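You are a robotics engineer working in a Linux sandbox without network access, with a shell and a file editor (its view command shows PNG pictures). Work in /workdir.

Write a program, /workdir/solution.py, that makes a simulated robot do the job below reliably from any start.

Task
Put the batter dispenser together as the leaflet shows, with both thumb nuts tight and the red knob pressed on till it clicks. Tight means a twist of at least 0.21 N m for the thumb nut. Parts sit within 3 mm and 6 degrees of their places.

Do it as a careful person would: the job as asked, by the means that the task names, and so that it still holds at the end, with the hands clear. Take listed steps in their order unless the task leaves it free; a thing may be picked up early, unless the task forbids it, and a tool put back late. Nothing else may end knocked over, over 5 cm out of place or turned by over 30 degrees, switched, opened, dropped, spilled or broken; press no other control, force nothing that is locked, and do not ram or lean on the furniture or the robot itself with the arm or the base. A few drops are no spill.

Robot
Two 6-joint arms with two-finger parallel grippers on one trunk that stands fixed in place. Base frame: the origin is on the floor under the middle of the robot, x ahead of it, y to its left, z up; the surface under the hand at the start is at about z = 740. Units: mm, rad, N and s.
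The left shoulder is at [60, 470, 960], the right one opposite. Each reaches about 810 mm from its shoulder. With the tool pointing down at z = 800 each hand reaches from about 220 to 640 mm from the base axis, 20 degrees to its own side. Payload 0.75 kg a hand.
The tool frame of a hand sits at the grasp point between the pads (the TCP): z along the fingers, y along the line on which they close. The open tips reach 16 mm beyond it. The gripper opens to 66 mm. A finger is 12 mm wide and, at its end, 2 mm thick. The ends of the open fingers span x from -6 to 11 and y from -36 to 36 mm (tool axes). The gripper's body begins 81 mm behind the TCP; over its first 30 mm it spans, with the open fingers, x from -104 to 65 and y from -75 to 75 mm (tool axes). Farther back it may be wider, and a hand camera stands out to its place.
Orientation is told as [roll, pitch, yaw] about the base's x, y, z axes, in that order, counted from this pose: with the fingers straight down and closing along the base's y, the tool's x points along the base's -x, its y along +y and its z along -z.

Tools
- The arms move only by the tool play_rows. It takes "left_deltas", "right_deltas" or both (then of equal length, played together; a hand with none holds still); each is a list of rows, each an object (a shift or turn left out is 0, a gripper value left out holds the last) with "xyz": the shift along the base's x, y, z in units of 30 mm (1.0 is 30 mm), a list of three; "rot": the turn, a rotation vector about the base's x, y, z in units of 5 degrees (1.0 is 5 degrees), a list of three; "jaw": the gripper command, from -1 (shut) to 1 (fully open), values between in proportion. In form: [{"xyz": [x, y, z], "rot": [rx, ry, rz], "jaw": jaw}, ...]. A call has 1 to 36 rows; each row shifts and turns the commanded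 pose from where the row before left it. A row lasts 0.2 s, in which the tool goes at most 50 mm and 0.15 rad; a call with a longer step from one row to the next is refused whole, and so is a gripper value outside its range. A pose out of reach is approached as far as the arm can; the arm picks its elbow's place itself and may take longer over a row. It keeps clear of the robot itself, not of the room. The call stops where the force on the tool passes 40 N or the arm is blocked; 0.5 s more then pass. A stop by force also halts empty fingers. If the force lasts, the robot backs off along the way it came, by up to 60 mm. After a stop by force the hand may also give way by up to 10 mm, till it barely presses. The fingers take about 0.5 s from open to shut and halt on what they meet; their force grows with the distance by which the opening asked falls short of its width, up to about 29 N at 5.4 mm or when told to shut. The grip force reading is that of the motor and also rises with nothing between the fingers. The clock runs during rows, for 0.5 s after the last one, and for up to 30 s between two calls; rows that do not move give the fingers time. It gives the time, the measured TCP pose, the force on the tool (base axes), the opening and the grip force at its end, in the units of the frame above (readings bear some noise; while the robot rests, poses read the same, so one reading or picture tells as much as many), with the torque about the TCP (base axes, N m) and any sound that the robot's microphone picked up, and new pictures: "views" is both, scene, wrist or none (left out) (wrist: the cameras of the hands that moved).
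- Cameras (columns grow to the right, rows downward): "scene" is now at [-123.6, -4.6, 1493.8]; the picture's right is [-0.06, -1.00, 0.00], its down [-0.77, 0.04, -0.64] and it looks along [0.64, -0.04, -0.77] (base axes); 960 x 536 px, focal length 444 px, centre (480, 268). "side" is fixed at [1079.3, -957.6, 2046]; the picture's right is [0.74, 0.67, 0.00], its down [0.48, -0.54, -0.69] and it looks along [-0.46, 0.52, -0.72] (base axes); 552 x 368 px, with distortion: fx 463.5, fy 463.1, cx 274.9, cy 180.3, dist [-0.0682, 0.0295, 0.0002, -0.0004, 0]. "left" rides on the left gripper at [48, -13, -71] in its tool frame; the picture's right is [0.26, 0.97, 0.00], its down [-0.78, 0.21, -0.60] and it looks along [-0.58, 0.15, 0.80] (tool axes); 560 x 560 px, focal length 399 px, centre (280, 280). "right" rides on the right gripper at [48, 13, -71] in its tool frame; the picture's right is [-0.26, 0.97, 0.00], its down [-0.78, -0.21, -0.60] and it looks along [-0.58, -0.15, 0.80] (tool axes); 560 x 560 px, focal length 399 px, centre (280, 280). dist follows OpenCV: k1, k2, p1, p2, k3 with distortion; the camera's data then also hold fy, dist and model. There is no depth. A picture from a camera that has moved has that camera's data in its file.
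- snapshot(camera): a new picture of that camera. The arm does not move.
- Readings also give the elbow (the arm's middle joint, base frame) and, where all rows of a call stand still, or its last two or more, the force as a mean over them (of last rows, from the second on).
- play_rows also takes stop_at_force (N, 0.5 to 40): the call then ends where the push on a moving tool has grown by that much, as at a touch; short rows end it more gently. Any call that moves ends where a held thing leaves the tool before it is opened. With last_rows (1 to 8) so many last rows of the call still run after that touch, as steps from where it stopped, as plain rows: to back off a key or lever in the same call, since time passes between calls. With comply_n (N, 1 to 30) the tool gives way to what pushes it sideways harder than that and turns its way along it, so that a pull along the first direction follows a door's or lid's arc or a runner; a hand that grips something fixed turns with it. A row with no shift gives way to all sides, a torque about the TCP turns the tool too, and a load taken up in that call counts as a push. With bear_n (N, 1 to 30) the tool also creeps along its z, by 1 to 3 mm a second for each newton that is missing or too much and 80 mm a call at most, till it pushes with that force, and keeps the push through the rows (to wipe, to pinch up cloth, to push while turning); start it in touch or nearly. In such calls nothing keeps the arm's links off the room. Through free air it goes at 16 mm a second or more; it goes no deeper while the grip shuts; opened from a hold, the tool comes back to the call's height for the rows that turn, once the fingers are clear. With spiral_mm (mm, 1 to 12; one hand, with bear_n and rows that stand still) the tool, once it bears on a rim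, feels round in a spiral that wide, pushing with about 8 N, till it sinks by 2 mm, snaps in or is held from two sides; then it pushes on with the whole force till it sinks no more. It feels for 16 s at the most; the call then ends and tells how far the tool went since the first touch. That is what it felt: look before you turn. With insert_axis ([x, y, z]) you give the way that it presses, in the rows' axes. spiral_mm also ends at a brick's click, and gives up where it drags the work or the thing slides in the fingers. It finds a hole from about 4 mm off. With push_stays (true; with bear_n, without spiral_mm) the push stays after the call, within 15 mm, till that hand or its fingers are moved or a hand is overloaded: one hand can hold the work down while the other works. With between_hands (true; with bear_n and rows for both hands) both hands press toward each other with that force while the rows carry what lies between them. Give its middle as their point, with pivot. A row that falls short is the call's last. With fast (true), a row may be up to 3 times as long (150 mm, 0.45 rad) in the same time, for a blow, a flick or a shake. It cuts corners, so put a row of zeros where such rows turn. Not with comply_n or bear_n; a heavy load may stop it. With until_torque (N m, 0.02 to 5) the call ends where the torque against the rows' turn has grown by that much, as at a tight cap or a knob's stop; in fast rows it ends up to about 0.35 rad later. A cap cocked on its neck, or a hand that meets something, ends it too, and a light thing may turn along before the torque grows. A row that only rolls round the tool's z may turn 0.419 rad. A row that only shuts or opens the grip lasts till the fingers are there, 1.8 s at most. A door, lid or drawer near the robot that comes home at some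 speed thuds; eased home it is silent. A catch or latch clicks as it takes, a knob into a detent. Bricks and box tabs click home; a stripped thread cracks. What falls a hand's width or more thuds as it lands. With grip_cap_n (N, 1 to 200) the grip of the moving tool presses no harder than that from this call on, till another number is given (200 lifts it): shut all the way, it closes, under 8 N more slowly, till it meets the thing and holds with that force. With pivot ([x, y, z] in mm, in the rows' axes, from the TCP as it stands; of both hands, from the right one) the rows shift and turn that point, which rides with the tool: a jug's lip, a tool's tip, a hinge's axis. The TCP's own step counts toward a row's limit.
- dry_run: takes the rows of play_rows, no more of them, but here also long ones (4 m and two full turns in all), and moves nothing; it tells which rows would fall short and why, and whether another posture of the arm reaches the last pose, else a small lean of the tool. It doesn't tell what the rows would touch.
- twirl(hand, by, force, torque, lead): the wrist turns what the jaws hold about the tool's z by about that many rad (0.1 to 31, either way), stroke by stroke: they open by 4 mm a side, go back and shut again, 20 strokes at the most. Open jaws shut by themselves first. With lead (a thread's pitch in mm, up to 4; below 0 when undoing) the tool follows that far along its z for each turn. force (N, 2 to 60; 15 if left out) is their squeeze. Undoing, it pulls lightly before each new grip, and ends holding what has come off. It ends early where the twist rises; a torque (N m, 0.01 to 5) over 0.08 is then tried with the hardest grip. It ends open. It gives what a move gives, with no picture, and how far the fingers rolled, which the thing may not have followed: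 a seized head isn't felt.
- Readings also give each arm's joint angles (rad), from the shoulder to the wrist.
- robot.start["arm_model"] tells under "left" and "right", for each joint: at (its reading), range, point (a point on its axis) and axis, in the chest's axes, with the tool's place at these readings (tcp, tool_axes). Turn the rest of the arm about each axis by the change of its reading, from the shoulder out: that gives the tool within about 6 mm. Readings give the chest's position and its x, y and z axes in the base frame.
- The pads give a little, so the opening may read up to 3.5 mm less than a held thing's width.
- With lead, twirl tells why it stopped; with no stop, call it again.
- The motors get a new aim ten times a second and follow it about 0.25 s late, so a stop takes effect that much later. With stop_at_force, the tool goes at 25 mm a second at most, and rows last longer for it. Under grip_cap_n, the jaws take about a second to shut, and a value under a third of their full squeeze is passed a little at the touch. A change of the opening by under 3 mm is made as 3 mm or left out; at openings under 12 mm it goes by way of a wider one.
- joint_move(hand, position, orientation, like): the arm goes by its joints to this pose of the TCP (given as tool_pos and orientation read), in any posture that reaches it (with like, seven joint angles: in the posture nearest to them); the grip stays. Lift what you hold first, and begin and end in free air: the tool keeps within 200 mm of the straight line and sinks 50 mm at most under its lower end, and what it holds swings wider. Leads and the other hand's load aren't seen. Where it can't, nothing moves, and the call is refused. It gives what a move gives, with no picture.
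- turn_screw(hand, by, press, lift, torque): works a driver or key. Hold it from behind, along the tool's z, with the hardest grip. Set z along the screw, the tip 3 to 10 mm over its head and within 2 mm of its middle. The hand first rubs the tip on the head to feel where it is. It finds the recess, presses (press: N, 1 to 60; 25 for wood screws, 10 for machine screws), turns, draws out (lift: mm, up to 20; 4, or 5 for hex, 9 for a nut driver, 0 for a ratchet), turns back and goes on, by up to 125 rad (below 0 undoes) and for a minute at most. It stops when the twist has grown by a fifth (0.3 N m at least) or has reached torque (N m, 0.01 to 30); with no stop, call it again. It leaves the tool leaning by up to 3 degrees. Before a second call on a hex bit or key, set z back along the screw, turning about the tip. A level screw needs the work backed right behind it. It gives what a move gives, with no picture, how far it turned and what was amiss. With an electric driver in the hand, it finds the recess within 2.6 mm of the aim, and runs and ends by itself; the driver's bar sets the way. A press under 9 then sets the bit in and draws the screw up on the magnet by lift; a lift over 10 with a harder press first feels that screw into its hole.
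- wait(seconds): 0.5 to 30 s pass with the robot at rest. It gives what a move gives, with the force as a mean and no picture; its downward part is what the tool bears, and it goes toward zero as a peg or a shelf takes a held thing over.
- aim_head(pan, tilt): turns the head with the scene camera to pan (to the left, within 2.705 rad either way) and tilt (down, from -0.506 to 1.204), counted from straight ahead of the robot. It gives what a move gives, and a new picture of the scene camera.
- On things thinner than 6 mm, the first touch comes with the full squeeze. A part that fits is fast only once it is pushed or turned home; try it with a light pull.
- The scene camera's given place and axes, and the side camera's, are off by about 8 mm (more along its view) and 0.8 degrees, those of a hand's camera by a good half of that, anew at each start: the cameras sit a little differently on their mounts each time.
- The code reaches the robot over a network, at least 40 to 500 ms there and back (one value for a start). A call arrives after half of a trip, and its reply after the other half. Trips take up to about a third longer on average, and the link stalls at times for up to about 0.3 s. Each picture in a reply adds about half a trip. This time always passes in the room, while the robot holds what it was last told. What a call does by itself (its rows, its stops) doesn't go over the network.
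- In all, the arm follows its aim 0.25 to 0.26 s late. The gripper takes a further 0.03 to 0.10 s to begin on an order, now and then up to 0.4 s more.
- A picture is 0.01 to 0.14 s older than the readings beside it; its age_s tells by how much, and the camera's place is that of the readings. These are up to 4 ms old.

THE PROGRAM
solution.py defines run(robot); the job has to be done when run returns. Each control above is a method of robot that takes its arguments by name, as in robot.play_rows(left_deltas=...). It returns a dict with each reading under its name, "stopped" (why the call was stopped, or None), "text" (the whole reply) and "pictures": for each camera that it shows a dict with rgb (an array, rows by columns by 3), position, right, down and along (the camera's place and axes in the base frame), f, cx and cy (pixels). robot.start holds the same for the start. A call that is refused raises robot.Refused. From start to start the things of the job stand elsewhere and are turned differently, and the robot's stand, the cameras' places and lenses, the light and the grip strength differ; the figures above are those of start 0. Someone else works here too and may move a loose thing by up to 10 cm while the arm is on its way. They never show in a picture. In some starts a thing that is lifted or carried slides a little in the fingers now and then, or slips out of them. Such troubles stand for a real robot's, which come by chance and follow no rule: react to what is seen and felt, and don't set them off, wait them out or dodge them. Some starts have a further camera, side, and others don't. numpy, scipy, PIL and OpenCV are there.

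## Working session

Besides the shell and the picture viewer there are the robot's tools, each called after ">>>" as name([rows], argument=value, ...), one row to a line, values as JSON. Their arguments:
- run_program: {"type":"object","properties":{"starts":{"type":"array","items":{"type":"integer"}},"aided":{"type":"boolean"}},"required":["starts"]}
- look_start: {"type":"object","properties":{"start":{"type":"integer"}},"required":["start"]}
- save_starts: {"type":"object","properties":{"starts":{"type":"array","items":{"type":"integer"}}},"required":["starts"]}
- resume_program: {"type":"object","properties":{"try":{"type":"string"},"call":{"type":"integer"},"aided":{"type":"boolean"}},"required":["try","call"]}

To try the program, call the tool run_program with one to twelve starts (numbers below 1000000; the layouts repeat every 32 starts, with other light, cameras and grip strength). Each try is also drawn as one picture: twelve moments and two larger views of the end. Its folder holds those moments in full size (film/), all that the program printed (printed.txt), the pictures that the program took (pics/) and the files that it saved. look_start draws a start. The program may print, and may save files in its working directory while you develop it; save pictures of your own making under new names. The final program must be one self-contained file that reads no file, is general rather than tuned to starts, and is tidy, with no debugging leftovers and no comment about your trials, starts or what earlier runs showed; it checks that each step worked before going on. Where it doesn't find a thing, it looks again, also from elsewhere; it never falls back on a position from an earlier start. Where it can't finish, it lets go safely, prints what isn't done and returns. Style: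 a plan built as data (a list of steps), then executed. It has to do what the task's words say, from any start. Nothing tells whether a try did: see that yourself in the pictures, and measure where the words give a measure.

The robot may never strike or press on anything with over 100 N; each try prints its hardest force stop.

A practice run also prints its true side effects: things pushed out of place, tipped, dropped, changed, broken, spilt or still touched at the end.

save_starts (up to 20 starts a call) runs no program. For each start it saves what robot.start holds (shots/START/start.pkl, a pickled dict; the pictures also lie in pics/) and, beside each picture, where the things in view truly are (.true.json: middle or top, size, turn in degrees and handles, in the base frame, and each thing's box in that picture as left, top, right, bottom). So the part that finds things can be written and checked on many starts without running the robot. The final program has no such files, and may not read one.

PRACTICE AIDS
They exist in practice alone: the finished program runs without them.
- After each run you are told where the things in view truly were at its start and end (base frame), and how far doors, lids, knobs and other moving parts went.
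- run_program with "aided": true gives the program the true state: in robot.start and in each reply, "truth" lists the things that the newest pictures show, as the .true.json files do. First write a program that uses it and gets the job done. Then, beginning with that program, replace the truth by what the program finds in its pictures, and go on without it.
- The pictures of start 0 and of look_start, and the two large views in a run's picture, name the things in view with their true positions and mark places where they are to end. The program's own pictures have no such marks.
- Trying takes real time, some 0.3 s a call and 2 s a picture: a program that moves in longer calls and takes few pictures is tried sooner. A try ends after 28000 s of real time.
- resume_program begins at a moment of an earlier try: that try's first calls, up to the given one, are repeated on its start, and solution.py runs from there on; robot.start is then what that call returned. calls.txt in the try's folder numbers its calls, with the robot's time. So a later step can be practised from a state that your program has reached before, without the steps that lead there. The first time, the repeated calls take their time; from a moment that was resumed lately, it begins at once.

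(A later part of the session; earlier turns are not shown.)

```bash
cd /workdir; cat src/40_arm.py src/50_room.py src/55_kinds.py
```

```text
# ---------------------------------------------------------------- moving an arm

class Arm:
    """One arm, moved to true poses in spite of its errors, sag and friction.

    `error` holds the joints' zero errors (degrees), the nudge of the camera on its mount
    and that of the shoulder, six values each. How far the joints trail their aim is learnt on the way, in `lag`: an
    offset of the command (6), each joint's friction (6), sag (6) and a drifting rest (6).
    """

    ERROR_SPREAD = np.array([0.7, 0.5, 0.5, 2.3, 2.3, 2.5, 3.2, 3.2, 3.2, 0.3, 0.3, 0.3, 1, 1, 1, 0.15, 0.15, 0.01])
    OFFSET_SPREAD = np.array([3, 3, 4, 10, 10, 10.0])

    def __init__(self, bench, name):
        self.bench, self.name, self.links = bench, name, Links(bench.reply, name)
        self.error, self.stand = np.zeros(18), np.eye(4)
        self.lag = np.r_[0, 0, -8, 0, 0, 0, 3, 13, 6.5, 2, 2.5, 3, -20, -6, 0, -7, -3, -13, np.zeros(6)]
        self.doubt = np.diag(np.r_[self.OFFSET_SPREAD, 1.5, 3, 2, 1, 1, 1, [5] * 6, [2] * 6] ** 2)
        self.aim = self.q

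    @property
    def other(self):
        return next(arm for arm in self.bench.arms if arm is not self)

    @property
    def q(self):
        return self.links.joints(read_pose(self.bench.reply, self.name))

    @property
    def tool(self):
        return self.place(self.q)

    @property
    def opening(self):
        return float(self.reading("gripper_width"))

    def reading(self, what):
        return np.array(self.bench.reply[f"{self.name}_{what}"])

    @property
    def root(self):
        return self.stand @ nudge(frame(self.links.shoulder), self.error[12:]) @ frame(-self.links.shoulder)

    @property
    def rest(self):
        """Where the tool waits, out of the other arm's way."""
        side = np.sign(self.links.shoulder[1])
        return self.stand @ frame([290, 410 * side, 1030], pointing(-15 * side, 10))

    def place(self, q):
        """The tool's true pose at these joint readings."""
        return self.root @ self.links.pose(q + np.radians(self.error[:6]))

    def camera(self, q, mount):
        return self.place(q) @ nudge(mount, self.error[6:12])

    def joints(self, T):
        return self.links.joints(inverse(self.root) @ T) - np.radians(self.error[:6])

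    def trailing(self, q, way):
        """The matrix that takes `lag` to the joints' lag (mrad) when they come to q by `way`."""
        T, elbow, wrist, fore = self.links.chain(q)
        shoulder, level, R = self.links.shoulder, about(2, q[0])[:, 1], T[:3, :3]
        axes = np.array([UP, level, level, fore[:, 2], (fore @ about(2, q[3]))[:, 1], R[:, 2]])
        levers = T[:3, 3] - np.array([shoulder, shoulder, elbow, wrist, wrist, wrist])
        back = np.linalg.inv(np.vstack([np.cross(axes, levers).T, axes.T]))
        links, sag = [unit(elbow - shoulder), fore[:, 2], R[:, 2]], np.zeros((6, 6))
        for k, (joint, link) in enumerate([(1, 0), (1, 1), (1, 2), (2, 1), (2, 2), (3, 2)]):
            sag[joint, k] = -np.cross(axes[joint], links[link])[2]
        return np.c_[1000 * back[:, :3], back[:, 3:] @ R, np.diag(way), sag, np.eye(6)]

    def play(self, path, opening=None, pressing=False, **options):
        """Runs along a path of joint readings; tells whether it got to the end unstopped."""
        start = last = self.q
        aims, way = [self.aim], np.zeros(6)
        for q in path:
            moves = abs(q - last) > 8e-4
            way, last = np.where(moves, np.sign(q - last), way), np.where(moves, q, last)
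            aims.append(np.where(moves, q + self.trailing(q, way) @ self.lag / 1000, aims[-1]))
        peak = aims[-1]
        aims += [peak, peak, peak - 0.8 * way * self.lag[6:12] / 1000]
        poses = self.links.pose(aims)
        steps = [gap(b, a) for a, b in zip(poses, poses[1:])]
        rows = [{"xyz": list(step[:3] / 30), "rot": list(step[3:] / 5)} for step in steps]
        if opening is not None:
            rows[0]["jaw"] = opening / 33 - 1
        reply = self.bench.call("play_rows", **{self.name + "_deltas": rows}, **options)
        self.aim = aims[-1]
        if reply["stopped"] or "out of reach" in reply["text"]:
            self.restart()
            return False
        moved = norm(self.q - start)
        self.doubt += np.diag(np.r_[[0.1 + 0.5 * moved] * 3, [0] * 15, [0.3 + 5 * moved] * 6] ** 2)
        if not pressing and way.any():
            H = self.trailing(self.q, way)[way != 0]
            gain = self.doubt @ H.T @ np.linalg.inv(H @ self.doubt @ H.T + 2 ** 2 * np.eye(len(H)))
            self.lag += gain @ (1000 * (peak - self.q)[way != 0] - H @ self.lag)
            self.lag[6:12] = np.clip(self.lag[6:12], 0.5, 20)
            self.doubt -= gain @ H @ self.doubt
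        return True

    def restart(self):
        """After a stop the robot takes its measured pose as the command."""
        self.aim, self.lag[:6] = self.q, 0
        self.doubt[:6] = self.doubt[:, :6] = 0
        self.doubt[:6, :6] = np.diag(self.OFFSET_SPREAD ** 2)

    def follow(self, waypoints, step=30.0, **options):
        """Runs through joint waypoints in rows of `step` mm, easing to rest at the last."""
        waypoints = np.vstack([self.q, waypoints])
        marks = np.linspace(0, len(waypoints) - 1, 12 * (len(waypoints) - 1) + 1)
        fine = np.array([np.interp(marks, np.arange(len(waypoints)), q) for q in waypoints.T]).T
        poses = self.links.pose(fine)
        turns = Rotation.from_matrix(poses[1:, :3, :3] @ np.swapaxes(poses[:-1, :3, :3], 1, 2)).magnitude()
        far = np.r_[0, np.cumsum(np.maximum(norm(np.diff(poses[:, :3, 3], axis=0), axis=1), 300 * turns))]
        left = [0.0]
        while left[-1] < far[-1]:
            left.append(left[-1] + min(step, 1.5 + left[-1]))
        path = np.array([np.interp(far[-1] - np.array(left[-2::-1] or left), far, q) for q in fine.T]).T
        for piece in np.array_split(path, -(-len(path) // 33)):
            if not self.play(piece, **options):
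                return False
        return True

    def line(self, start, end):
        """Joint readings along the straight way between two tool poses."""
        way = gap(end, start)
        count = int(max(norm(way[:3]) / 15, norm(way[3:]) / 4)) + 1
        return self.joints(np.array([nudge(start, way * (i + 1) / count) for i in range(count)]))

    def slide(self, T, step=20.0, **options):
        path = self.line(self.tool, T)
        if self.links.room(path).min() < -0.06:
            raise Trouble(f"the {self.name} arm does not reach")
        return self.follow(path, step, **options)

    def settle(self, T, within=0.6, tries=4):
        """Goes to T in free air and corrects what friction leaves."""
        for _ in range(tries):
            miss = gap(self.tool, T)
            if max(norm(miss[:2]), abs(miss[2]) / 2, norm(miss[3:])) < within:
                return
            self.slide(T)

    def grip(self, opening, force=200):
        """Opens or shuts the fingers; gives the opening that they come to."""
        rows = [{"jaw": opening / 33 - 1}] + [{}] * (2 if force == 200 else 6)
        self.bench.call("play_rows", **{self.name + "_deltas": rows}, grip_cap_n=force)
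        return self.opening

    def look(self):
        self.bench.call("snapshot", camera=self.name)
        return View(self.bench.reply, self)


class Bench:
    """The robot, its latest readings and its two arms."""

    def __init__(self, robot):
        self.robot, self.reply, self.sounds = robot, dict(robot.start), []
        self.arms = [Arm(self, name) for name in HANDS]
        for arm in self.arms:
            arm.first_view = View(self.reply, arm)

    def call(self, control, **arguments):
        try:
            reply = getattr(self.robot, control)(**arguments)
        except self.robot.Refused as refusal:
            raise Trouble(f"the robot refused: {refusal}") from refusal
        self.reply = {**self.reply, "stopped": None, **reply}
        if reply.get("heard"):
            self.sounds.append(reply["heard"])
            note("HEARD", reply["heard"])
        return self.reply
# ---------------------------------------------------------------- keeping clear of things

LEVERS = np.array([550, 550, 400, 250, 250, 120])
RETREATS = [(40, 0), (20, 50), (90, 0), (60, 60), (150, 0), (0, 110), (120, 100)]


def hand_balls(opening):
    """The hand as balls (x, y, z, radius) in the tool's frame."""
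    finger = [(1, 1, 14.5, 1.5), (6.5, 1, 14.5, 1.5), (0.5, 2, 9, 2.5), (8, 2, 9, 2.5), (0, 3, 2, 3.5), (9.5, 3, 2, 3.5)]
    for z, radius in [(-7, 5.5), (-18, 8), (-31, 11), (-46, 14), (-65, 17)]:
        finger += [(x, radius * 0.95, z, radius) for x in (0.06 * z, 10 - 0.13 * z)]
    finger = np.array(finger, float) + [0, opening / 2, 0, 0]
    rail = grid([-18, 18], np.linspace(-58, 58, 5), [-98], [24])
    back = grid([-52, -82], [-8, 8], [-112], [28])
    camera = grid([48], [-13, 13], [-82], [22])
    wrist = [(-50, 0, -135, 32), (0, -25, -135, 38), (0, 25, -135, 38), (0, 0, -170, 42), (0, 0, -200, 42)]
    return np.vstack([finger, finger * [1, -1, 1, 1], rail, back, camera, wrist])


def arm_balls(arm, q, opening, held=None):
    """Centres and radii of the balls that fill an arm, and the thing in its hand, at joint readings q."""
    tool, elbow, wrist, _ = arm.links.chain(q + np.radians(arm.error[:6]))
    balls = hand_balls(opening)
    if held is not None:
        balls = np.vstack([balls, np.insert(carry(held[1], held[0].corners), 3, 2, 1)])
    share = np.linspace(0, 0.85, 7)[:, None]
    fore = elbow[..., None, :] * (1 - share) + wrist[..., None, :] * share
    centres = np.concatenate([carry(tool, balls[:, :3]), fore], -2)
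    return carry(arm.root, centres), np.r_[balls[:, 3], [40] * 7]


class Clutter:
    """Everything that an arm must not touch."""

    def __init__(self, points, other_arm):
        self.tree, self.other_arm = cKDTree(points), other_arm

    def clearance(self, arm, q, opening, held=None):
        """The least gap (mm, up to 30) between the arm and the rest, for each row of joint readings."""
        centres, radii = arm_balls(arm, q, opening, held)
        near = np.minimum(self.tree.query(centres, distance_upper_bound=75)[0], centres[..., 2] - TABLE)
        if self.other_arm is not None:
            others, sizes = self.other_arm
            close = cKDTree(others).query(centres, distance_upper_bound=120)[0] < 120
            near[close] = np.minimum(near[close], (norm(centres[close][:, None] - others, axis=2) - sizes).min(1))
        return np.minimum((near - radii).min(-1), 30)

    def route(self, arm, goal, opening, held=None):
        """Joint waypoints that take the arm to `goal`, well clear of everything; None if there are none.

        A tree of free moves is grown from either end until the two meet.
        """
        rng, roots = np.random.default_rng(0), np.array([arm.q, goal])
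        ends, at_ends = arm.place(roots), self.clearance(arm, roots, opening, held)
        anchors = np.vstack([roots, arm.joints(arm.rest)])

        def reach(a, b, widening):
            """How far the arm is free from a toward b."""
            q = np.linspace(a, b, int(norm((b - a) * LEVERS) / 10) + 3)
            away = norm(arm.place(q)[:, None, :3, 3] - ends[:, :3, 3], axis=2)
            tight = self.clearance(arm, q, opening, held) < np.minimum(16, (at_ends - 1.5 + widening * away).min(1))
            return q[max(tight.argmax() - 2, 0)] if tight.any() else b

        def grow(tree, toward, widening):
            chain = min(tree, key=lambda chain: norm((chain[-1] - toward) * LEVERS) + 30 * len(chain))
            end = reach(chain[-1], toward, widening)
            if end is toward or norm((end - chain[-1]) * LEVERS) > 15:
                tree.append(chain + [end])
                return tree[-1]
            return None

        trees = [[[root]] for root in roots]
        aims = [(0, goal)] + [(k, arm.joints(raised(ends[k], up) @ frame([0, 0, -back]))) for up, back in RETREATS for k in (0, 1)]
        for attempt in range(500):
            widening = 0.25 if attempt < 80 else 0.08 if attempt < 200 else 0
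            if attempt < len(aims):
                k, aim = aims[attempt]
            else:
                k, aim = attempt % 2, rng.dirichlet([0.5, 0.5, 0.4]) @ anchors + rng.normal([0, -0.2, 0.1, 0, 0, 0], 0.25)
                aim = np.clip(aim, Links.LOW + 0.05, Links.HIGH - 0.05)
            one = arm.links.room(aim) > -0.04 and grow(trees[k], aim, widening)
            two = one and grow(trees[1 - k], one[-1], widening)
            if two and two[-1] is one[-1]:
                way = (one + two[-2::-1])[::1 - 2 * k]
                kept = [0]
                while kept[-1] < len(way) - 1:
                    kept.append(next(j for j in range(len(way) - 1, kept[-1], -1)
                                     if j == kept[-1] + 1 or reach(way[kept[-1]], way[j], widening) is way[j]))
                return [way[i] for i in kept[1:]]
        return None

# ---------------------------------------------------------------- the parts, and how they are held

PAD = np.array([4.0, 0.0, 8.0])
ROUND = np.arange(0, 360, 15)
LEANS = np.r_[np.arange(-40, 81, 10), np.arange(90, 301, 15)]


def holds(points, headings=ROUND, leans=LEANS, short=0.0):
    """Tool poses, in a part's frame, whose pads' middle is at one of its points, or `short` of it."""
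    points = [(0, 0, point) if np.isscalar(point) else point for point in points]
    return np.array([frame(point, pointing(heading, lean)) @ frame(-PAD - short * UP)
                     for point in points for heading in headings for lean in leans])


def rests(shape, ways):
    """Poses of a shape that lies on a level top, its middle over the origin.

    Each way is a roll about its x axis, and the step and the span of its headings.
    """
    turns = np.array([spin(heading) @ turn([roll, 0, 0]) for roll, step, span in ways for heading in range(0, span, step)])
    places = -turns @ shape.middle
    places[:, 2] = -(turns[:, 2] @ shape.skin.T).min(1)
    return frame(places, turns)


class Kind:
    """A sort of part: its shape, how it may be held, and the turns that leave it looking the same.

    `slim` are further grips, with the very fingertips, for when it lies flat. It mostly lies
    in the `usual` ways (see rests), after a fall also in the `fallen` ones, and is set down in the `stable` ones.
    """

    def __init__(self, shape, width, grips, usual, fallen, stable, turns=ROUND, flips=False, slim=(), force=200, spare=14):
        self.shape, self.width, self.force, self.opening = shape, width, force, min(66, width + spare)
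        self.usual, self.fallen = rests(shape, usual), rests(shape, usual + fallen)
        self.stable = [rests(shape, [way]) for way in stable]
        self.turns = frame(R=spin(np.array(turns, float)))
        if flips:
            self.turns = np.vstack([self.turns, self.turns @ frame(2 * shape.middle, about(0, np.pi))])
        every, balls = np.array([*grips, *slim]), hand_balls(self.opening)
        free = (cKDTree(shape.skin).query(carry(every, balls[:, :3]))[0] - balls[:, 3]).min(1) > 1.5
        self.grips, self.costs = every[free], 1.5 * (np.arange(len(every)) >= len(grips))[free]


RIM = np.vstack([holds([spin(a) @ [54.2, 0, 96]], [a - 90, a + 90], LEANS[:13])
                 for a in np.outer([1, -1], np.arange(36, 145, 18)).flat])
ALONG_BAR = np.array([(x, 0, 9) for x in (-40, -20, 0, 20, 40)])
UPRIGHT, UPENDED, LEANING, ON_SIDE, LAID = (0, 1, 1), (180, 1, 1), (22, 45, 360), (90, 15, 360), (90, 45, 360)
KINDS = {
    "base": Kind(BASE, 22, holds([(SPAN, 0, 28)], [0], [0]), [(0, 4, 180)], [], [], [0, 180]),
    "funnel": Kind(FUNNEL, 3, RIM, [(0, 8, 180)], [(180, 8, 180), (57, 10, 360)], [(0, 45, 180), (180, 45, 180)],
                   [0, 180], spare=22),
    "bar": Kind(BAR, 26, holds(ALONG_BAR, [0, 180]), [(0, 4, 180), (28, 4, 360)], [(90, 4, 180)], [(0, 30, 180)],
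                [0, 180], flips=True, slim=holds(ALONG_BAR + 3 * UP, [0, 180])),
    "post": Kind(POST, 12, holds([75, 95, 115], ROUND[::6]), [(0, 30, 90)], [(90, 5, 360)], [LAID, (0, 45, 90)],
                 ROUND[::6], slim=holds([75, 95], ROUND[::6], short=6)),
    "rod": Kind(ROD, 8, holds([108, 122]), [UPRIGHT], [(87, 6, 360)], [(87, 45, 360)]),
    "cup": Kind(CUP, 52, holds([16]), [UPRIGHT, (12, 45, 360)], [UPENDED, ON_SIDE], [UPRIGHT, LAID], force=14),
    "knob": Kind(KNOB, 30, holds([12]), [UPRIGHT, LEANING, UPENDED, ON_SIDE], [(150, 45, 360)], [UPRIGHT, LAID],
                 slim=holds([12], short=4)),
    "ring": Kind(RING, 27, holds([12]), [UPRIGHT, LEANING, (90, 15, 180)], [], [UPRIGHT, LAID],
                 flips=True, slim=holds([10], short=4)),
    "nut": Kind(NUT, 27, holds([12]), [UPRIGHT, (36, 30, 360), UPENDED, ON_SIDE], [(158, 45, 360)], [UPRIGHT, LAID],
                slim=holds([12], short=4)),
    "spring": Kind(SPRING, 15, holds([20]), [UPRIGHT, (90, 15, 180)], [(72, 20, 360)], [UPRIGHT, LAID],
                   flips=True, slim=holds([17], short=5), force=14),
}
KIT = [["base"], ["funnel", "bar"], ["post", "post", "rod", "cup"], ["knob", "ring", "nut", "nut"], ["spring"]]


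def loose_guess(shape, pose, shift, tilt):
    """A guess for a thing lying about: good to `shift` mm, and to turns that move its ends by `tilt` mm."""
    offsets = (shape.corners - shape.middle) @ pose[:3, :3].T
    levers = np.sqrt((offsets ** 2).sum(1, keepdims=True) - offsets ** 2).max(0)
    return Guess(shape, pose, np.r_[shift, shift, 0.7 * shift, np.degrees(tilt / np.maximum(levers, 18))])


class Thing:
    """One part, and where it is: at `pose` in the room, at `pose` in the hand of `arm`, or not known."""

    def __init__(self, name):
        self.name, self.kind, self.shape = name, KINDS[name], KINDS[name].shape
        self.pose = self.arm = self.last_seen = None
        self.views, self.score, self.mounted = [], 0, False

    @property
    def world(self):
        return self.pose if self.arm is None else self.arm.tool @ self.pose

    @property
    def centre(self):
        return carry(self.world, self.shape.middle)

    def guess(self, scale=1.0):
        """A guess at its pose that allows for `scale` times the usual straying."""
        if self.arm is not None:
            rock = (2.4 if self.name == "funnel" else 0.9) * scale ** 0.5
            spread = [scale, 0.3 * rock, scale, rock, 1.2 + 1.2 * scale, rock]
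            return Guess(self.shape, self.pose, spread, carry(inverse(self.pose), PAD), self.arm)
        if self.name == "base":
            return Guess(self.shape, self.pose, [scale, scale, 0.7, 0.15, 0.15, 0.4 * scale], (0, 0, 0))
        if self.name == "rod" and self.mounted:
            return Guess(self.shape, self.pose, [scale, scale, 0.8, scale, scale, 0.1], (0, 0, 12))
        return loose_guess(self.shape, self.pose, 2 * scale, scale)

    def lose(self):
        self.last_seen, self.pose, self.arm, self.views = self.centre, None, None, []
```

```bash
cd /workdir; cat src/60_cell.py src/65_eyes.py
```

```text
# ---------------------------------------------------------------- the two arms at the workplace

def note(*words):
    pass


class Cell:
    """The arms, the things and the moves that are planned among them."""

    def __init__(self, robot):
        self.bench = Bench(robot)
        self.arms, self.things = self.bench.arms, []
        self.fixtures, self.backdrop, self.doubted = unseen_points(), [], False

    def held(self, arm):
        return next((thing for thing in self.things if thing.arm is arm), None)

    def load(self, arm):
        thing = self.held(arm)
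        return thing and (thing.shape, thing.pose)

    def scenery(self, without=()):
        """Shapes and poses of the things whose places are known."""
        return [(t.shape, t.world) for t in self.things if t.pose is not None and t not in without]

    def screens(self, *without):
        """What may stand between a camera and the things left out."""
        return self.scenery(without) + self.backdrop

    def clutter(self, arm=None, without=(), more=()):
        """What is in an arm's way; with no arm named, the other one counts as parked."""
        platform = grid(np.arange(0, 190, 12), np.arange(-420, 420, 12), [835])
        shapes = self.scenery([*without, *(thing for thing in self.things if thing.arm)]) + list(more)
        points = [self.fixtures, carry(self.arms[0].stand, platform)] + [carry(pose, s.skin) for s, pose in shapes]
        balls = arm and arm_balls(arm.other, arm.other.q, arm.other.opening, self.load(arm.other))
        return Clutter(np.vstack(points), balls)

    def way_to(self, arm, T, opening=None):
        goal = arm.joints(T)
        if arm.links.room(goal) < -0.04:
            return None
        return self.clutter(arm).route(arm, goal, max(arm.opening, opening or 0), self.load(arm))

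    def travel(self, arm, T, opening=None, way=None):
        """Takes the tool to T by a free way; the other arm makes room if it has to."""
        way = way or self.way_to(arm, T, opening)
        if way is None and self.park(arm.other):
            way = self.way_to(arm, T, opening)
        if way is None:
            raise Trouble(f"the {arm.name} arm has no free way")
        for stop in way:
            if not arm.follow([stop], opening=opening):
                raise Trouble(f"the {arm.name} arm was stopped on its way")

    def park(self, arm):
        """Takes an arm to its resting place, if there is a way; tells whether it moved."""
        way = norm(gap(arm.tool, arm.rest)[:3]) > 30 and self.way_to(arm, arm.rest)
        if way:
            self.travel(arm, arm.rest, way=way)
        return bool(way)

    def strain(self, arm, poses, opening, clutter, rise, back=45):
        """How awkward each tool pose is to work at; infinite where it cannot be done.

        The tool must also be free `rise` above the pose and `back` behind it.
        """
        flat, which = np.unique(poses.reshape(-1, 16).round(3) + 0, axis=0, return_inverse=True)
        T = flat.reshape(-1, 4, 4)
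        stages = [T, raised(T, rise / 2), raised(T, rise), T @ frame([0, 0, -back / 2]), T @ frame([0, 0, -back])]
        q = arm.joints(np.stack(stages, 1))
        room, cost = arm.links.room(q).min(1), np.full(len(T), np.inf)
        ok = (room > 0.02) & (T[:, 2, 2] < 0.2)
        if ok.any():
            clear = clutter.clearance(arm, q[ok], opening).min(1)
            lean = np.degrees(np.arccos(np.clip(-T[ok, 2, 2], -1, 1)))
            backward = np.degrees(np.arcsin(np.clip(T[ok, 2, 0], 0, 1)))
            cost[ok] = (np.where(clear > 1, 6 / np.maximum(clear, 1), np.inf) + (lean / 45) ** 2 + backward / 30
                        + 8 * np.maximum(0.25 - room[ok], 0) + 0.1 * q[ok, 0, 5] ** 2 + 0.3 * q[ok, 0, 3] ** 2)
        return cost[which].reshape(poses.shape[:-2])

    def vantages(self, arm, points, apart=(), nearest=130):
        """The best tool poses for seeing the points, from another side than the eyes `apart`."""
        view, centre, other = arm.first_view, points.mean(0), arm.other
        heading, lean, far = grid(ROUND, [-20, 0, 15, 30, 45, 60], nearest * np.array([1, 1.3, 1.65, 2.1])).T
        aim = view.rays([280, 170]) @ view.tools[arm][:3, :3]
        R = pointing(heading, lean)
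        T = frame(centre - far[:, None] * (R @ aim) - R @ view.mount[:3, 3], R)
        T = T[arm.links.room(arm.joints(T)) > 0.06]
        T = T[self.clutter(arm).clearance(arm, arm.joints(T), 66) > 24] if len(T) else T
        if len(T) == 0:
            return []
        eyes = carry(T, view.mount[:3, 3])
        near = points + 14 * unit(eyes[:, None] - points)
        covered = hidden(near.reshape(-1, 3), np.repeat(eyes, len(points), 0), self.scenery(),
                         arm_balls(other, other.q, other.opening)).reshape(len(T), -1)
        seen = view.shows(view.project(carry(view.tools[arm] @ inverse(T), points)), 50) & ~covered
        ways = unit(eyes - centre)
        cost = (norm(eyes - centre, axis=1) / 150 + 4 * (1 - seen.mean(1)) + 3 * (ways[:, 2] - 0.7) ** 2
                + 0.2 * norm(arm.joints(T) - arm.q, axis=1))
        for eye in apart:
            cost += 1.5 * (ways @ unit(eye - centre)) ** 2
        return [T[i] for i in np.argsort(cost)[:2] if seen[i].any()]

    def watch(self, arm, points, apart=(), nearest=130):
        """Points an empty hand's camera at the points; gives its view in a list, empty if there is none."""
        for T in self.vantages(arm, np.atleast_2d(points), apart, nearest):
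            if norm(gap(T, arm.tool)) > 7 or arm.opening < 60:
                way = self.way_to(arm, T, 66)
                if way is None:
                    continue
                self.travel(arm, T, 66, way)
            return [arm.look()]
        return []

    def withdraw(self, arm):
        """Draws the hand straight away from whatever it is close to."""
        clutter, T, choices = self.clutter(arm), arm.tool, []
        for up, back in grid([0, 20, 45], [0, 25, 45, 70])[1:]:
            end = raised(T, up) @ frame([0, 0, -back])
            path = arm.line(T, end)
            if arm.links.room(path).min() > -0.04:
                clear = clutter.clearance(arm, path, arm.opening, self.load(arm))
                choices.append((3 * min(clear.min(), 4) + min(clear[-1], 18) - 0.05 * (up + back), len(choices), end))
        if choices:
            arm.slide(max(choices)[2], 12)

# ---------------------------------------------------------------- finding things

# Poses of the left tool (x, y, z, heading, lean, roll), mirrored for the right, that between
# them show the whole table and work every joint through its range.
SURVEY = [(300, 300, 965, -10, 0, 0), (240, 300, 965, -75, -30, 0), (240, 360, 965, 60, -15, 60), (300, 120, 965, 105, -30, 0),
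          (240, 120, 965, 0, 40, 0), (240, 0, 965, 30, 40, 0), (300, 60, 965, -20, 10, 0), (300, 0, 965, -75, -10, 0),
          (400, 140, 965, -50, 15, 0), (540, 240, 965, -90, -15, 0), (480, 120, 965, 60, -15, 0), (540, 240, 1000, 60, -15, 0),
          (540, 360, 965, -120, 40, 0), (540, 420, 965, -120, -15, 30), (300, 360, 965, -60, 40, 0)]
AREAS = grid([310, 510], [-270, -90, 90, 270], [TABLE])


class Eyes(Cell):
    """Finds out where things are."""

    def tour(self):
        """Views of the whole table from well above it, with each hand in turn."""
        views = []
        for arm in self.arms:
            self.park(arm.other)
            side = np.sign(arm.links.shoulder[1])
            for x, y, z, heading, lean, roll in SURVEY:
                T = frame([x, side * y, z], pointing(side * heading, lean) @ spin(side * roll))
                way = self.way_to(arm, T, 66)
                if way:
                    self.travel(arm, T, 66, way)
                    views.append(arm.look())
        return views

    def survey(self, views):
        """Calibrates the arms by the views, and finds the workplace, whose frame is used from then on."""
        doubt = calibrate(views, self.arms)
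        pose = sweep(WORKPLACE, np.eye(4), grid(np.arange(-100, 160, 6), np.arange(-200, 220, 6), [0]), views)
        workplace = fit(Guess(WORKPLACE, pose, [5, 5, 3, 0.5, 0.5, 1]), views)
        note("workplace", workplace.pose[:3, 3], workplace.score, doubt.reshape(2, -1)[:, 6:9].max())
        if workplace.score < 0.5:
            raise Trouble("the workplace is not to be seen")
        for arm in self.arms:
            arm.stand = inverse(workplace.pose) @ arm.stand
        for view in views:
            view.locate()
        leaflet = sweep(LEAFLET, LEAFLET_POSE, grid([0], np.arange(-140, 120, 2), [0]), views)
        self.fixtures, self.backdrop = fixture_points(leaflet[1, 3] - 214), [(LEAFLET, leaflet)]
        note("leaflet", leaflet[1, 3])

    def table_spots(self, fallen):
        """Where a loose thing's middle may be: on the table, a board or the rack, and after a fall on the base."""
        spots = grid(np.arange(228, 670, 4), np.arange(-376, 344, 4))
        spots = spots[(spots[:, 0] < 590) | (spots[:, 1] < self.backdrop[0][1][1, 3] - 210)]
        rack = spots[(abs(spots - [310, -25]) < [34, 44]).all(1)]
        spots = np.vstack([np.c_[spots, ground(spots)], np.insert(rack, 2, TABLE + 10, 1)])
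        for base in (thing for thing in self.things if thing.name == "base" and thing.pose is not None):
            on_base = (abs(carry(inverse(base.pose), spots)[:, :2]) < [94, 54]).all(1)
            spots[on_base, 2] = TABLE + 14
            spots = spots[~on_base | fallen]
        for shape, pose in self.scenery():
            spots = spots[cKDTree(carry(pose, shape.skin)).query(spots + 11 * UP, distance_upper_bound=9)[0] > 9]
        return spots

    def overlaps(self, guess):
        """Whether a guess is where a known thing is."""
        points = carry(guess.pose, guess.shape.corners)
        return any((cKDTree(carry(pose, shape.skin)).query(points)[0] < 4.5).mean() > 0.4 for shape, pose in self.scenery())

    def candidates(self, kind, views, spots, fallen):
        """Fitted guesses, each with its views, at the few spots where a kind of part seems to lie."""
        shape, rests, others = kind.shape, kind.fallen if fallen else kind.usual, self.screens()
        spots = spots[(spots[:, :2] % (8 if shape.radius > 90 else 4) == 0).all(1)]
        if len(spots) == 0 or not views:
            return
        scores, ways = scan(shape, rests, spots, views, others, 2 + shape.radius / 50), rests[:, 2, 2].round(2)
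        for way in np.unique(ways):
            best = scores[ways == way].max(0)
            for _ in range(4):
                spot = best.argmax()
                if best[spot] < max(0.35, 0.68 * scores.max()):
                    break
                best[norm(spots - spots[spot], axis=1) < 20] = 0
                guess = loose_guess(shape, frame(spots[spot]) @ rests[ways == way][scores[ways == way, spot].argmax()], 2.5, 3.5)
                near = best_views(views, guess, others, 5)
                yield fit(guess, near, others), near
                note("   maybe", [n for n in KINDS if KINDS[n] is kind][0], scores[ways == way, spot].max(), guess.score, guess.seen, show(guess.pose @ guess.pivot))

    def find(self, things, views, spots, fallen=False):
        """Seeks the things at the spots, and gives a pose to each that the views show."""
        found = [pair for kind in dict.fromkeys(t.kind for t in things) for pair in self.candidates(kind, views, spots, fallen)]
        for guess, near in sorted(found, key=lambda pair: -pair[0].score - 0.03 * pair[0].pose[2, 2]):
            thing = next((thing for thing in things if thing.pose is None and thing.kind.shape is guess.shape), None)
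            if thing and guess.score > 0.5 and not self.overlaps(guess):
                thing.pose, thing.views, thing.score = guess.pose, near, guess.score
                note("found", thing.name, guess.score, show(guess.pose @ guess.pivot))

    def look_round(self, centre, nearest):
        """Views of a place from three sides, by whichever hands are empty."""
        views = []
        for arm in sorted(self.arms, key=lambda arm: norm(arm.rest[:3, 3] - centre)):
            if not self.held(arm) and len(views) < 3:
                self.park(arm.other)
                for _ in range(3 - len(views)):
                    views += self.watch(arm, centre, [view.eye for view in views], nearest)
        return views

    def seek(self, thing, centre, radius, nearest):
        """Looks at a place anew; tells whether the thing lies within `radius` of it."""
        views, thing.pose = self.look_round(centre, nearest), None
        spots = self.table_spots(True)
        self.find([thing], views, spots[norm((spots - centre)[:, :2], axis=1) < radius], True)
        note("sought", thing.name, centre, len(views), thing.pose is not None)
        return thing.pose is not None

    def inspect(self, thing):
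        """Tells whether a thing is also to be seen from close by where it seems to be."""
        thing.last_seen = thing.centre
        return self.seek(thing, thing.centre, 20, 120 + 1.2 * thing.kind.shape.radius)

    def locate(self, thing):
        """Seeks a lost thing, first where it was last seen and then ever farther from there."""
        if thing.pose is None:
            start = [] if thing.last_seen is None else [np.r_[thing.last_seen[:2], TABLE]]
            areas = start + sorted(AREAS, key=lambda area: sum(norm(area - place) for place in start))
            if not any(self.seek(thing, area, 150, 240) and self.inspect(thing) for area in areas):
                raise Trouble(f"the {thing.name} is nowhere to be seen")

    def take_stock(self):
        """Finds the workplace and every part on it."""
        self.things, views = [], self.tour()
        self.survey(views)
        for names in KIT:
            self.things += [Thing(name) for name in names]
            self.find(self.things[-len(names):], views, self.table_spots(False))
        for thing in self.things:
            if thing.pose is not None and thing.score < 0.72 and thing.shape.radius < 40:
                self.inspect(thing)
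        for thing in self.things:
            self.locate(thing)

    def refit(self, thing, views, scales=(1, 3, 9), good=0.35):
        """Fits a thing to the views, searching ever wider; tells whether it was seen."""
        best = None
        for scale in scales:
            guess = fit(thing.guess(scale), views, self.screens(thing))
            if best is None or guess.merit > best.merit + 0.05 * best.seen + 3:
                best, chosen = guess, scale
            if best.score > 0.85:
                break
        if best.score > good:
            thing.pose = best.pose
        note("refit", thing.name, chosen, best.moved, best.doubt, best.score, best.seen)
        return best.score > good

    def confirm(self, thing, view):
        """Makes sure from a new view that a loose thing is still where it was, and betters its pose."""
        before = thing.pose
        if not self.refit(thing, [view], (1, 3), 0.45):
            thing.lose()
            raise Trouble(f"the {thing.name} is no longer where it was")
        alone, thing.pose = thing.guess(), before
        both = fit(thing.guess(), thing.views[-3:] + [view], self.screens(thing))
        agrees = judge(both, [view], self.screens(thing)) > judge(alone, [view], self.screens(thing)) - 0.15
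        thing.pose, thing.views = (both.pose, thing.views + [view]) if agrees else (alone.pose, [view])
```

```bash
cd /workdir; cat src/70_skills.py src/90_plan.py dev/tail.py
```

```text
# ---------------------------------------------------------------- picking up and moving parts

class Hands(Eyes):
    """Gets a part into a hand, in a grip in which it can be put in its place."""

    def carry_costs(self, thing, arm, start, ends, rise, clutter):
        """The strain of taking the thing from `start` to each of the `ends` (rows) in each grip (columns)."""
        kind, costs = thing.kind, np.full((len(ends), len(thing.kind.grips)), np.inf)
        take = self.strain(arm, start @ kind.grips, kind.opening, clutter, 30) + kind.costs
        usable = np.isfinite(take)
        if usable.any():
            put = self.strain(arm, ends[:, None] @ kind.grips[usable], kind.opening - 4, clutter, rise)
            costs[:, usable] = take[usable] + put
        return costs

    def best_carry(self, thing, start, end, rise, clutter):
        """The strain, arm and grip of the easiest direct carry."""
        choices = []
        for arm in self.arms:
            costs = self.carry_costs(thing, arm, start, end @ thing.kind.turns, rise, clutter).min(0)
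            choices.append((costs.min(), arm, thing.kind.grips[costs.argmin()]))
        return min(choices, key=lambda choice: choice[0])

    def free_spots(self, thing, rest, clutter):
        """Poses in which the thing could be left in this way of resting, the handiest first."""
        spots = grid(np.arange(262, 570, 22), np.arange(-300, 260, 22))
        spots, points = np.c_[spots, ground(spots)], carry(rest, thing.shape.corners)
        foot = points[points[:, 2] < 10, None] + 7 * spin(ROUND[::3])[:, :, 0]
        level = np.ptp(ground(spots[:, None] + foot.reshape(-1, 3)), axis=1) == 0
        tall = cKDTree(clutter.tree.data[clutter.tree.data[:, 2] > TABLE + 8.5, :2])
        room = tall.query((spots[:, None] + points)[..., :2])[0].min(1)
        far = sum(norm(spots - arm.root[:3, 3] - arm.links.shoulder, axis=1) ** 2 for arm in self.arms) ** 0.5
        chosen = []
        for i in np.argsort(far - 4 * np.minimum(room, 40)):
            if level[i] and room[i] > 14 and all(norm(spots[i] - other) > 50 for other in chosen):
                chosen.append(spots[i])
        return frame(np.reshape(chosen, (-1, 3))) @ rest

    def relay(self, thing, end, rise, later=(), limit=np.inf):
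        """Moves the thing to where its carry to `end` strains less than `limit`; tells whether there is such a place.

        The shapes `later` are those that will be in the way by then.
        """
        now, then = self.clutter(without=[thing]), self.clutter(without=[thing], more=later)
        for rests in thing.kind.stable:
            best, spots = (np.inf,), zip_longest(*(self.free_spots(thing, rest, then) for rest in rests))
            for count, spot in enumerate(spot for row in spots for spot in row if spot is not None):
                if count >= 40 or count >= 5 and best[0] < 4 + count / 2:
                    break
                cost, arm, grip = self.best_carry(thing, thing.pose, spot, 30, now)
                onward = self.best_carry(thing, spot, end, rise, then)[0] if cost < best[0] else np.inf
                if onward < limit and cost + onward < best[0]:
                    best = (cost + onward, arm, grip, spot)
            if best[0] < np.inf:
                note("relay", thing.name, best[0], best[1].name, show(best[3]), count)
                self.pick(thing, *best[1:3])
                self.leave(thing, best[3])
                return True
        return False

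    def pick(self, thing, arm, grip):
        self.park(arm.other)
        self.travel(arm, thing.pose @ grip @ frame([0, 0, -45]), thing.kind.opening)
        self.confirm(thing, arm.look())
        T = thing.pose @ grip
        for back, within in [(20, 1.5), (0, 1.2)]:
            if not arm.slide(T @ frame([0, 0, -back]), 8):
                raise Trouble(f"the hand met something near the {thing.name}")
            arm.settle(T @ frame([0, 0, -back]), within, 2)
        before = arm.tool
        width = arm.grip(0, thing.kind.force)
        note("gripped", thing.name, width, gap(before, T))
        if abs(width - thing.kind.width + 0.5) > 3:
            arm.grip(thing.kind.opening)
            self.withdraw(arm)
            thing.lose()
            raise Trouble(f"the fingers missed the {thing.name}")
        thing.pose, thing.arm, thing.views = inverse(before) @ thing.pose, arm, []
        thing.pose[1, 3] -= carry(thing.pose, carry(grip, PAD))[1]
        lifted = thing.centre[2] + 30
        for _ in range(3):
            arm.slide(raised(arm.tool, lifted - thing.centre[2]), 6)
            self.feel(thing)
            self.refit(thing, [arm.look()], (1.7, 4, 10))
            if thing.centre[2] > lifted - 5:
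                break

    def feel(self, thing):
        """Makes sure that the thing is still between the fingers."""
        if thing.arm.opening < max(thing.kind.width - 6, 1.5):
            thing.lose()
            raise Trouble(f"the {thing.name} slipped from the fingers")

    def best_end(self, thing, end, rise):
        """Of the poses that look like `end`, the one that the held thing is most easily brought to, if any."""
        ends, clutter = end @ thing.kind.turns, self.clutter()
        costs = self.strain(thing.arm, ends @ inverse(thing.pose), thing.kind.opening - 4, clutter, rise, 25)
        return ends[costs.argmin()] if costs.min() < np.inf else None

    def leave(self, thing, spot):
        """Sets the held thing down on the table."""
        arm, end = thing.arm, self.best_end(thing, spot, 20)
        if end is None:
            raise Trouble(f"the {thing.name} cannot be set down")
        self.travel(arm, raised(end, 25) @ inverse(thing.pose))
        self.feel(thing)
        self.refit(thing, [arm.look()])
        T = end @ inverse(thing.pose)
        arm.slide(raised(T, 6), 8)
        arm.settle(raised(T, 6), 1, 2)
        arm.slide(raised(T, -2), 1.5, pressing=True)
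        self.let_go(thing)
        self.confirm(thing, arm.look())

    def let_go(self, thing):
        arm = thing.arm
        thing.pose, thing.arm = thing.world, None
        arm.grip(thing.kind.opening - 4)
        self.withdraw(arm)

    def fetch(self, thing, end, rise):
        """Gets the thing in hand, by way of the table where need be; gives the pose to bring it to."""
        for _ in range(4):
            if thing.arm is None:
                self.locate(thing)
                cost, arm, grip = self.best_carry(thing, thing.pose, end, rise, self.clutter(without=[thing]))
                note("carry", thing.name, arm.name, cost, grip[:3, 3], np.degrees(np.arccos(-grip[2, 2])))
                if cost > 12 and self.relay(thing, end, rise, limit=cost / 2):
                    continue
                if cost == np.inf:
                    raise Trouble(f"the {thing.name} cannot be reached")
                self.pick(thing, arm, grip)
            chosen = self.best_end(thing, end, rise - 8)
            if chosen is not None:
                return chosen
            self.put_aside(thing)
        raise Trouble(f"no grip on the {thing.name} will do")

    def put_aside(self, thing):
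        """Sets a held thing down on any free spot."""
        clutter = self.clutter()
        for rest in np.vstack(thing.kind.stable):
            for spot in self.free_spots(thing, rest, clutter)[:12]:
                if self.best_end(thing, spot, 20) is not None:
                    return self.leave(thing, spot)
        raise Trouble(f"there is no room to set the {thing.name} down")


# ---------------------------------------------------------------- the plan

CUP_SEAT = Seat("cup", (0, 0, 14), [Gate("base", 4, [(0, 0, 18)])], within=1)
POST_SEATS = [Seat("post", (x, 0, 14), [Gate("base", 24, [(x, 0, 38)])]) for x in (SPAN, -SPAN)]
FUNNEL_SEAT = Seat("funnel", (0, 0, 54), [Gate("base", 26, STUDS)])
VALVE_SEAT = Seat("rod", ROD_SEAT, [Gate("base", 105, [(0, 0, 165)])], within=3)
SPRING_SEAT = Seat("spring", (0, 0, 128.3), [Gate("rod", 61.7, [ROD_TIP])], drop=6)
RING_SEAT = Seat("ring", (0, 0, 128.3), [Gate("rod", 61.7, [ROD_TIP])], drop=6, within=1.2)
BAR_SEAT = Seat("bar", (0, 0, 159), [Gate("rod", 31, [ROD_TIP]), Gate("base", 18, STUDS)])
NUT_SEATS = [Seat("nut", (x, 0, 173), [Gate("base", 4, [(x, 0, 177)])], sinks=6) for x in (SPAN, -SPAN)]
KNOB_SEAT = Seat("knob", (0, 0, 186), [Gate("rod", 4, [ROD_TIP])], sinks=7)
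SEATS = [CUP_SEAT, *POST_SEATS, FUNNEL_SEAT, VALVE_SEAT, SPRING_SEAT, RING_SEAT, BAR_SEAT, *NUT_SEATS, KNOB_SEAT]
TORQUE = 0.3

PLAN = [
    ("find the parts", Builder.take_stock),
    ("move the parts that would be shut in", Builder.make_room, SEATS),
    ("set the cup in the low ring", Builder.mount, CUP_SEAT),
    ("stand the first post in its socket", Builder.mount, POST_SEATS[0]),
    ("stand the second post in its socket", Builder.mount, POST_SEATS[1]),
    ("hang the funnel on the studs", Builder.mount, FUNNEL_SEAT),
    ("stand the valve rod in the funnel", Builder.mount, VALVE_SEAT),
    ("put the spring on the rod", Builder.mount, SPRING_SEAT),
    ("put the red ring on the rod", Builder.mount, RING_SEAT),
    ("lay the bar over the rod and the studs", Builder.mount, BAR_SEAT),
    ("set the first thumb nut on", Builder.mount, NUT_SEATS[0]),
    ("tighten the first thumb nut", Builder.tighten, NUT_SEATS[0], TORQUE),
    ("set the second thumb nut on", Builder.mount, NUT_SEATS[1]),
    ("tighten the second thumb nut", Builder.tighten, NUT_SEATS[1], TORQUE),
    ("set the red knob on the rod", Builder.mount, KNOB_SEAT),
    ("press the knob till it clicks", Builder.press, KNOB_SEAT),
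]


def attempt(builder, label, action, *arguments):
    """Tries a step of the plan until it works; tells whether it did."""
    for count in range(6):
        try:
            if count:
                builder.recover(afresh=count % 2 == 0)
            action(builder, *arguments)
            note("DONE", label)
            return True
        except Trouble as trouble:
            print(f"Trying to {label}: {trouble}.")
            note("TROUBLE", trouble)
    return False


def run(robot):
    builder = Builder(robot)
    left = list(dropwhile(lambda step: attempt(builder, *step), PLAN))
    builder.stand_clear()
    print("Not done: " + "; ".join(step[0] for step in left) + "." if left else "The dispenser is put together.")


import os, pickle, time, traceback, resource
np.set_printoptions(suppress=True,precision=2,linewidth=200)
START=int(os.getcwd().split('start')[-1].split('_')[0])
class Logged:
    def __init__(s,robot):
        s.robot=robot; s.Refused=robot.Refused; s.start=dict(robot.start); s.log=[]; s.count={}; s.keep(s.start,'start',{})
    def keep(s,r,name,kw):
        d={k:v for k,v in {**(s.log[-1] if name=='snapshot' else {}),**r}.items() if k!='pictures'}; d['control']=name; d['kw']=kw
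        for c in r.get('pictures') or {}: s.count[c]=s.count.get(c,-1)+1
        d['pictures']={c:{k:(s.count[c] if k=='rgb' else v) for k,v in p.items()} for c,p in (r.get('pictures') or {}).items()}
        s.log.append(d)
    def __getattr__(s,name):
        def call(**kw):
            r=getattr(s.robot,name)(**kw); s.keep(r,name,kw); return r
        return call
def show(T): return np.r_[T[:3,3],yaw_of(T),tilt_of(T)]
_run=run
def run(robot):
    global LOG,NOTES
    LOG=Logged(robot); NOTES=open('notes.txt','w',buffering=1)
    try: globals().get('experiment',_run)(LOG)
    except Exception: print(traceback.format_exc()[-1200:])
    finally:
        pickle.dump(LOG.log,open('log.pkl','wb')); pickle.dump((STATES,{k:vars(s) for k,s in SHAPES.items()}),open('states.pkl','wb'))
        print('calls',len(LOG.log)-1,'cpu',round(time.process_time()),'MB',resource.getrusage(0).ru_maxrss//1024,'heard',CELLS[-1].bench.sounds)
STATES=[]; SHAPES={}; CELLS=[]
_init=Cell.__init__
def _hook(s,robot): _init(s,robot); CELLS.append(s)
Cell.__init__=_hook
def note(*w):
    print(f'[{len(LOG.log)-1}]',*[np.round(x,2) if isinstance(x,(float,np.floating)) else x for x in w],file=NOTES)
    c=CELLS[-1]
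    for t in c.things: SHAPES.setdefault(id(t.shape),t.shape)
    STATES.append((len(LOG.log)-1,[(a.error.copy(),a.stand.copy()) for a in c.arms],[(t.name,id(t.shape),t.pose.copy(),t.arm and t.arm.name) for t in c.things if t.pose is not None]))
def tell(*names,cam='scene'):
    for t in LOG.snapshot(camera=cam).get('truth',[]):
        if any(n in t['name'] for n in names): note('   TRUE',t['name'],t['centre'],t['yaw'],t['tilt'],t['foot_top_z'])
```

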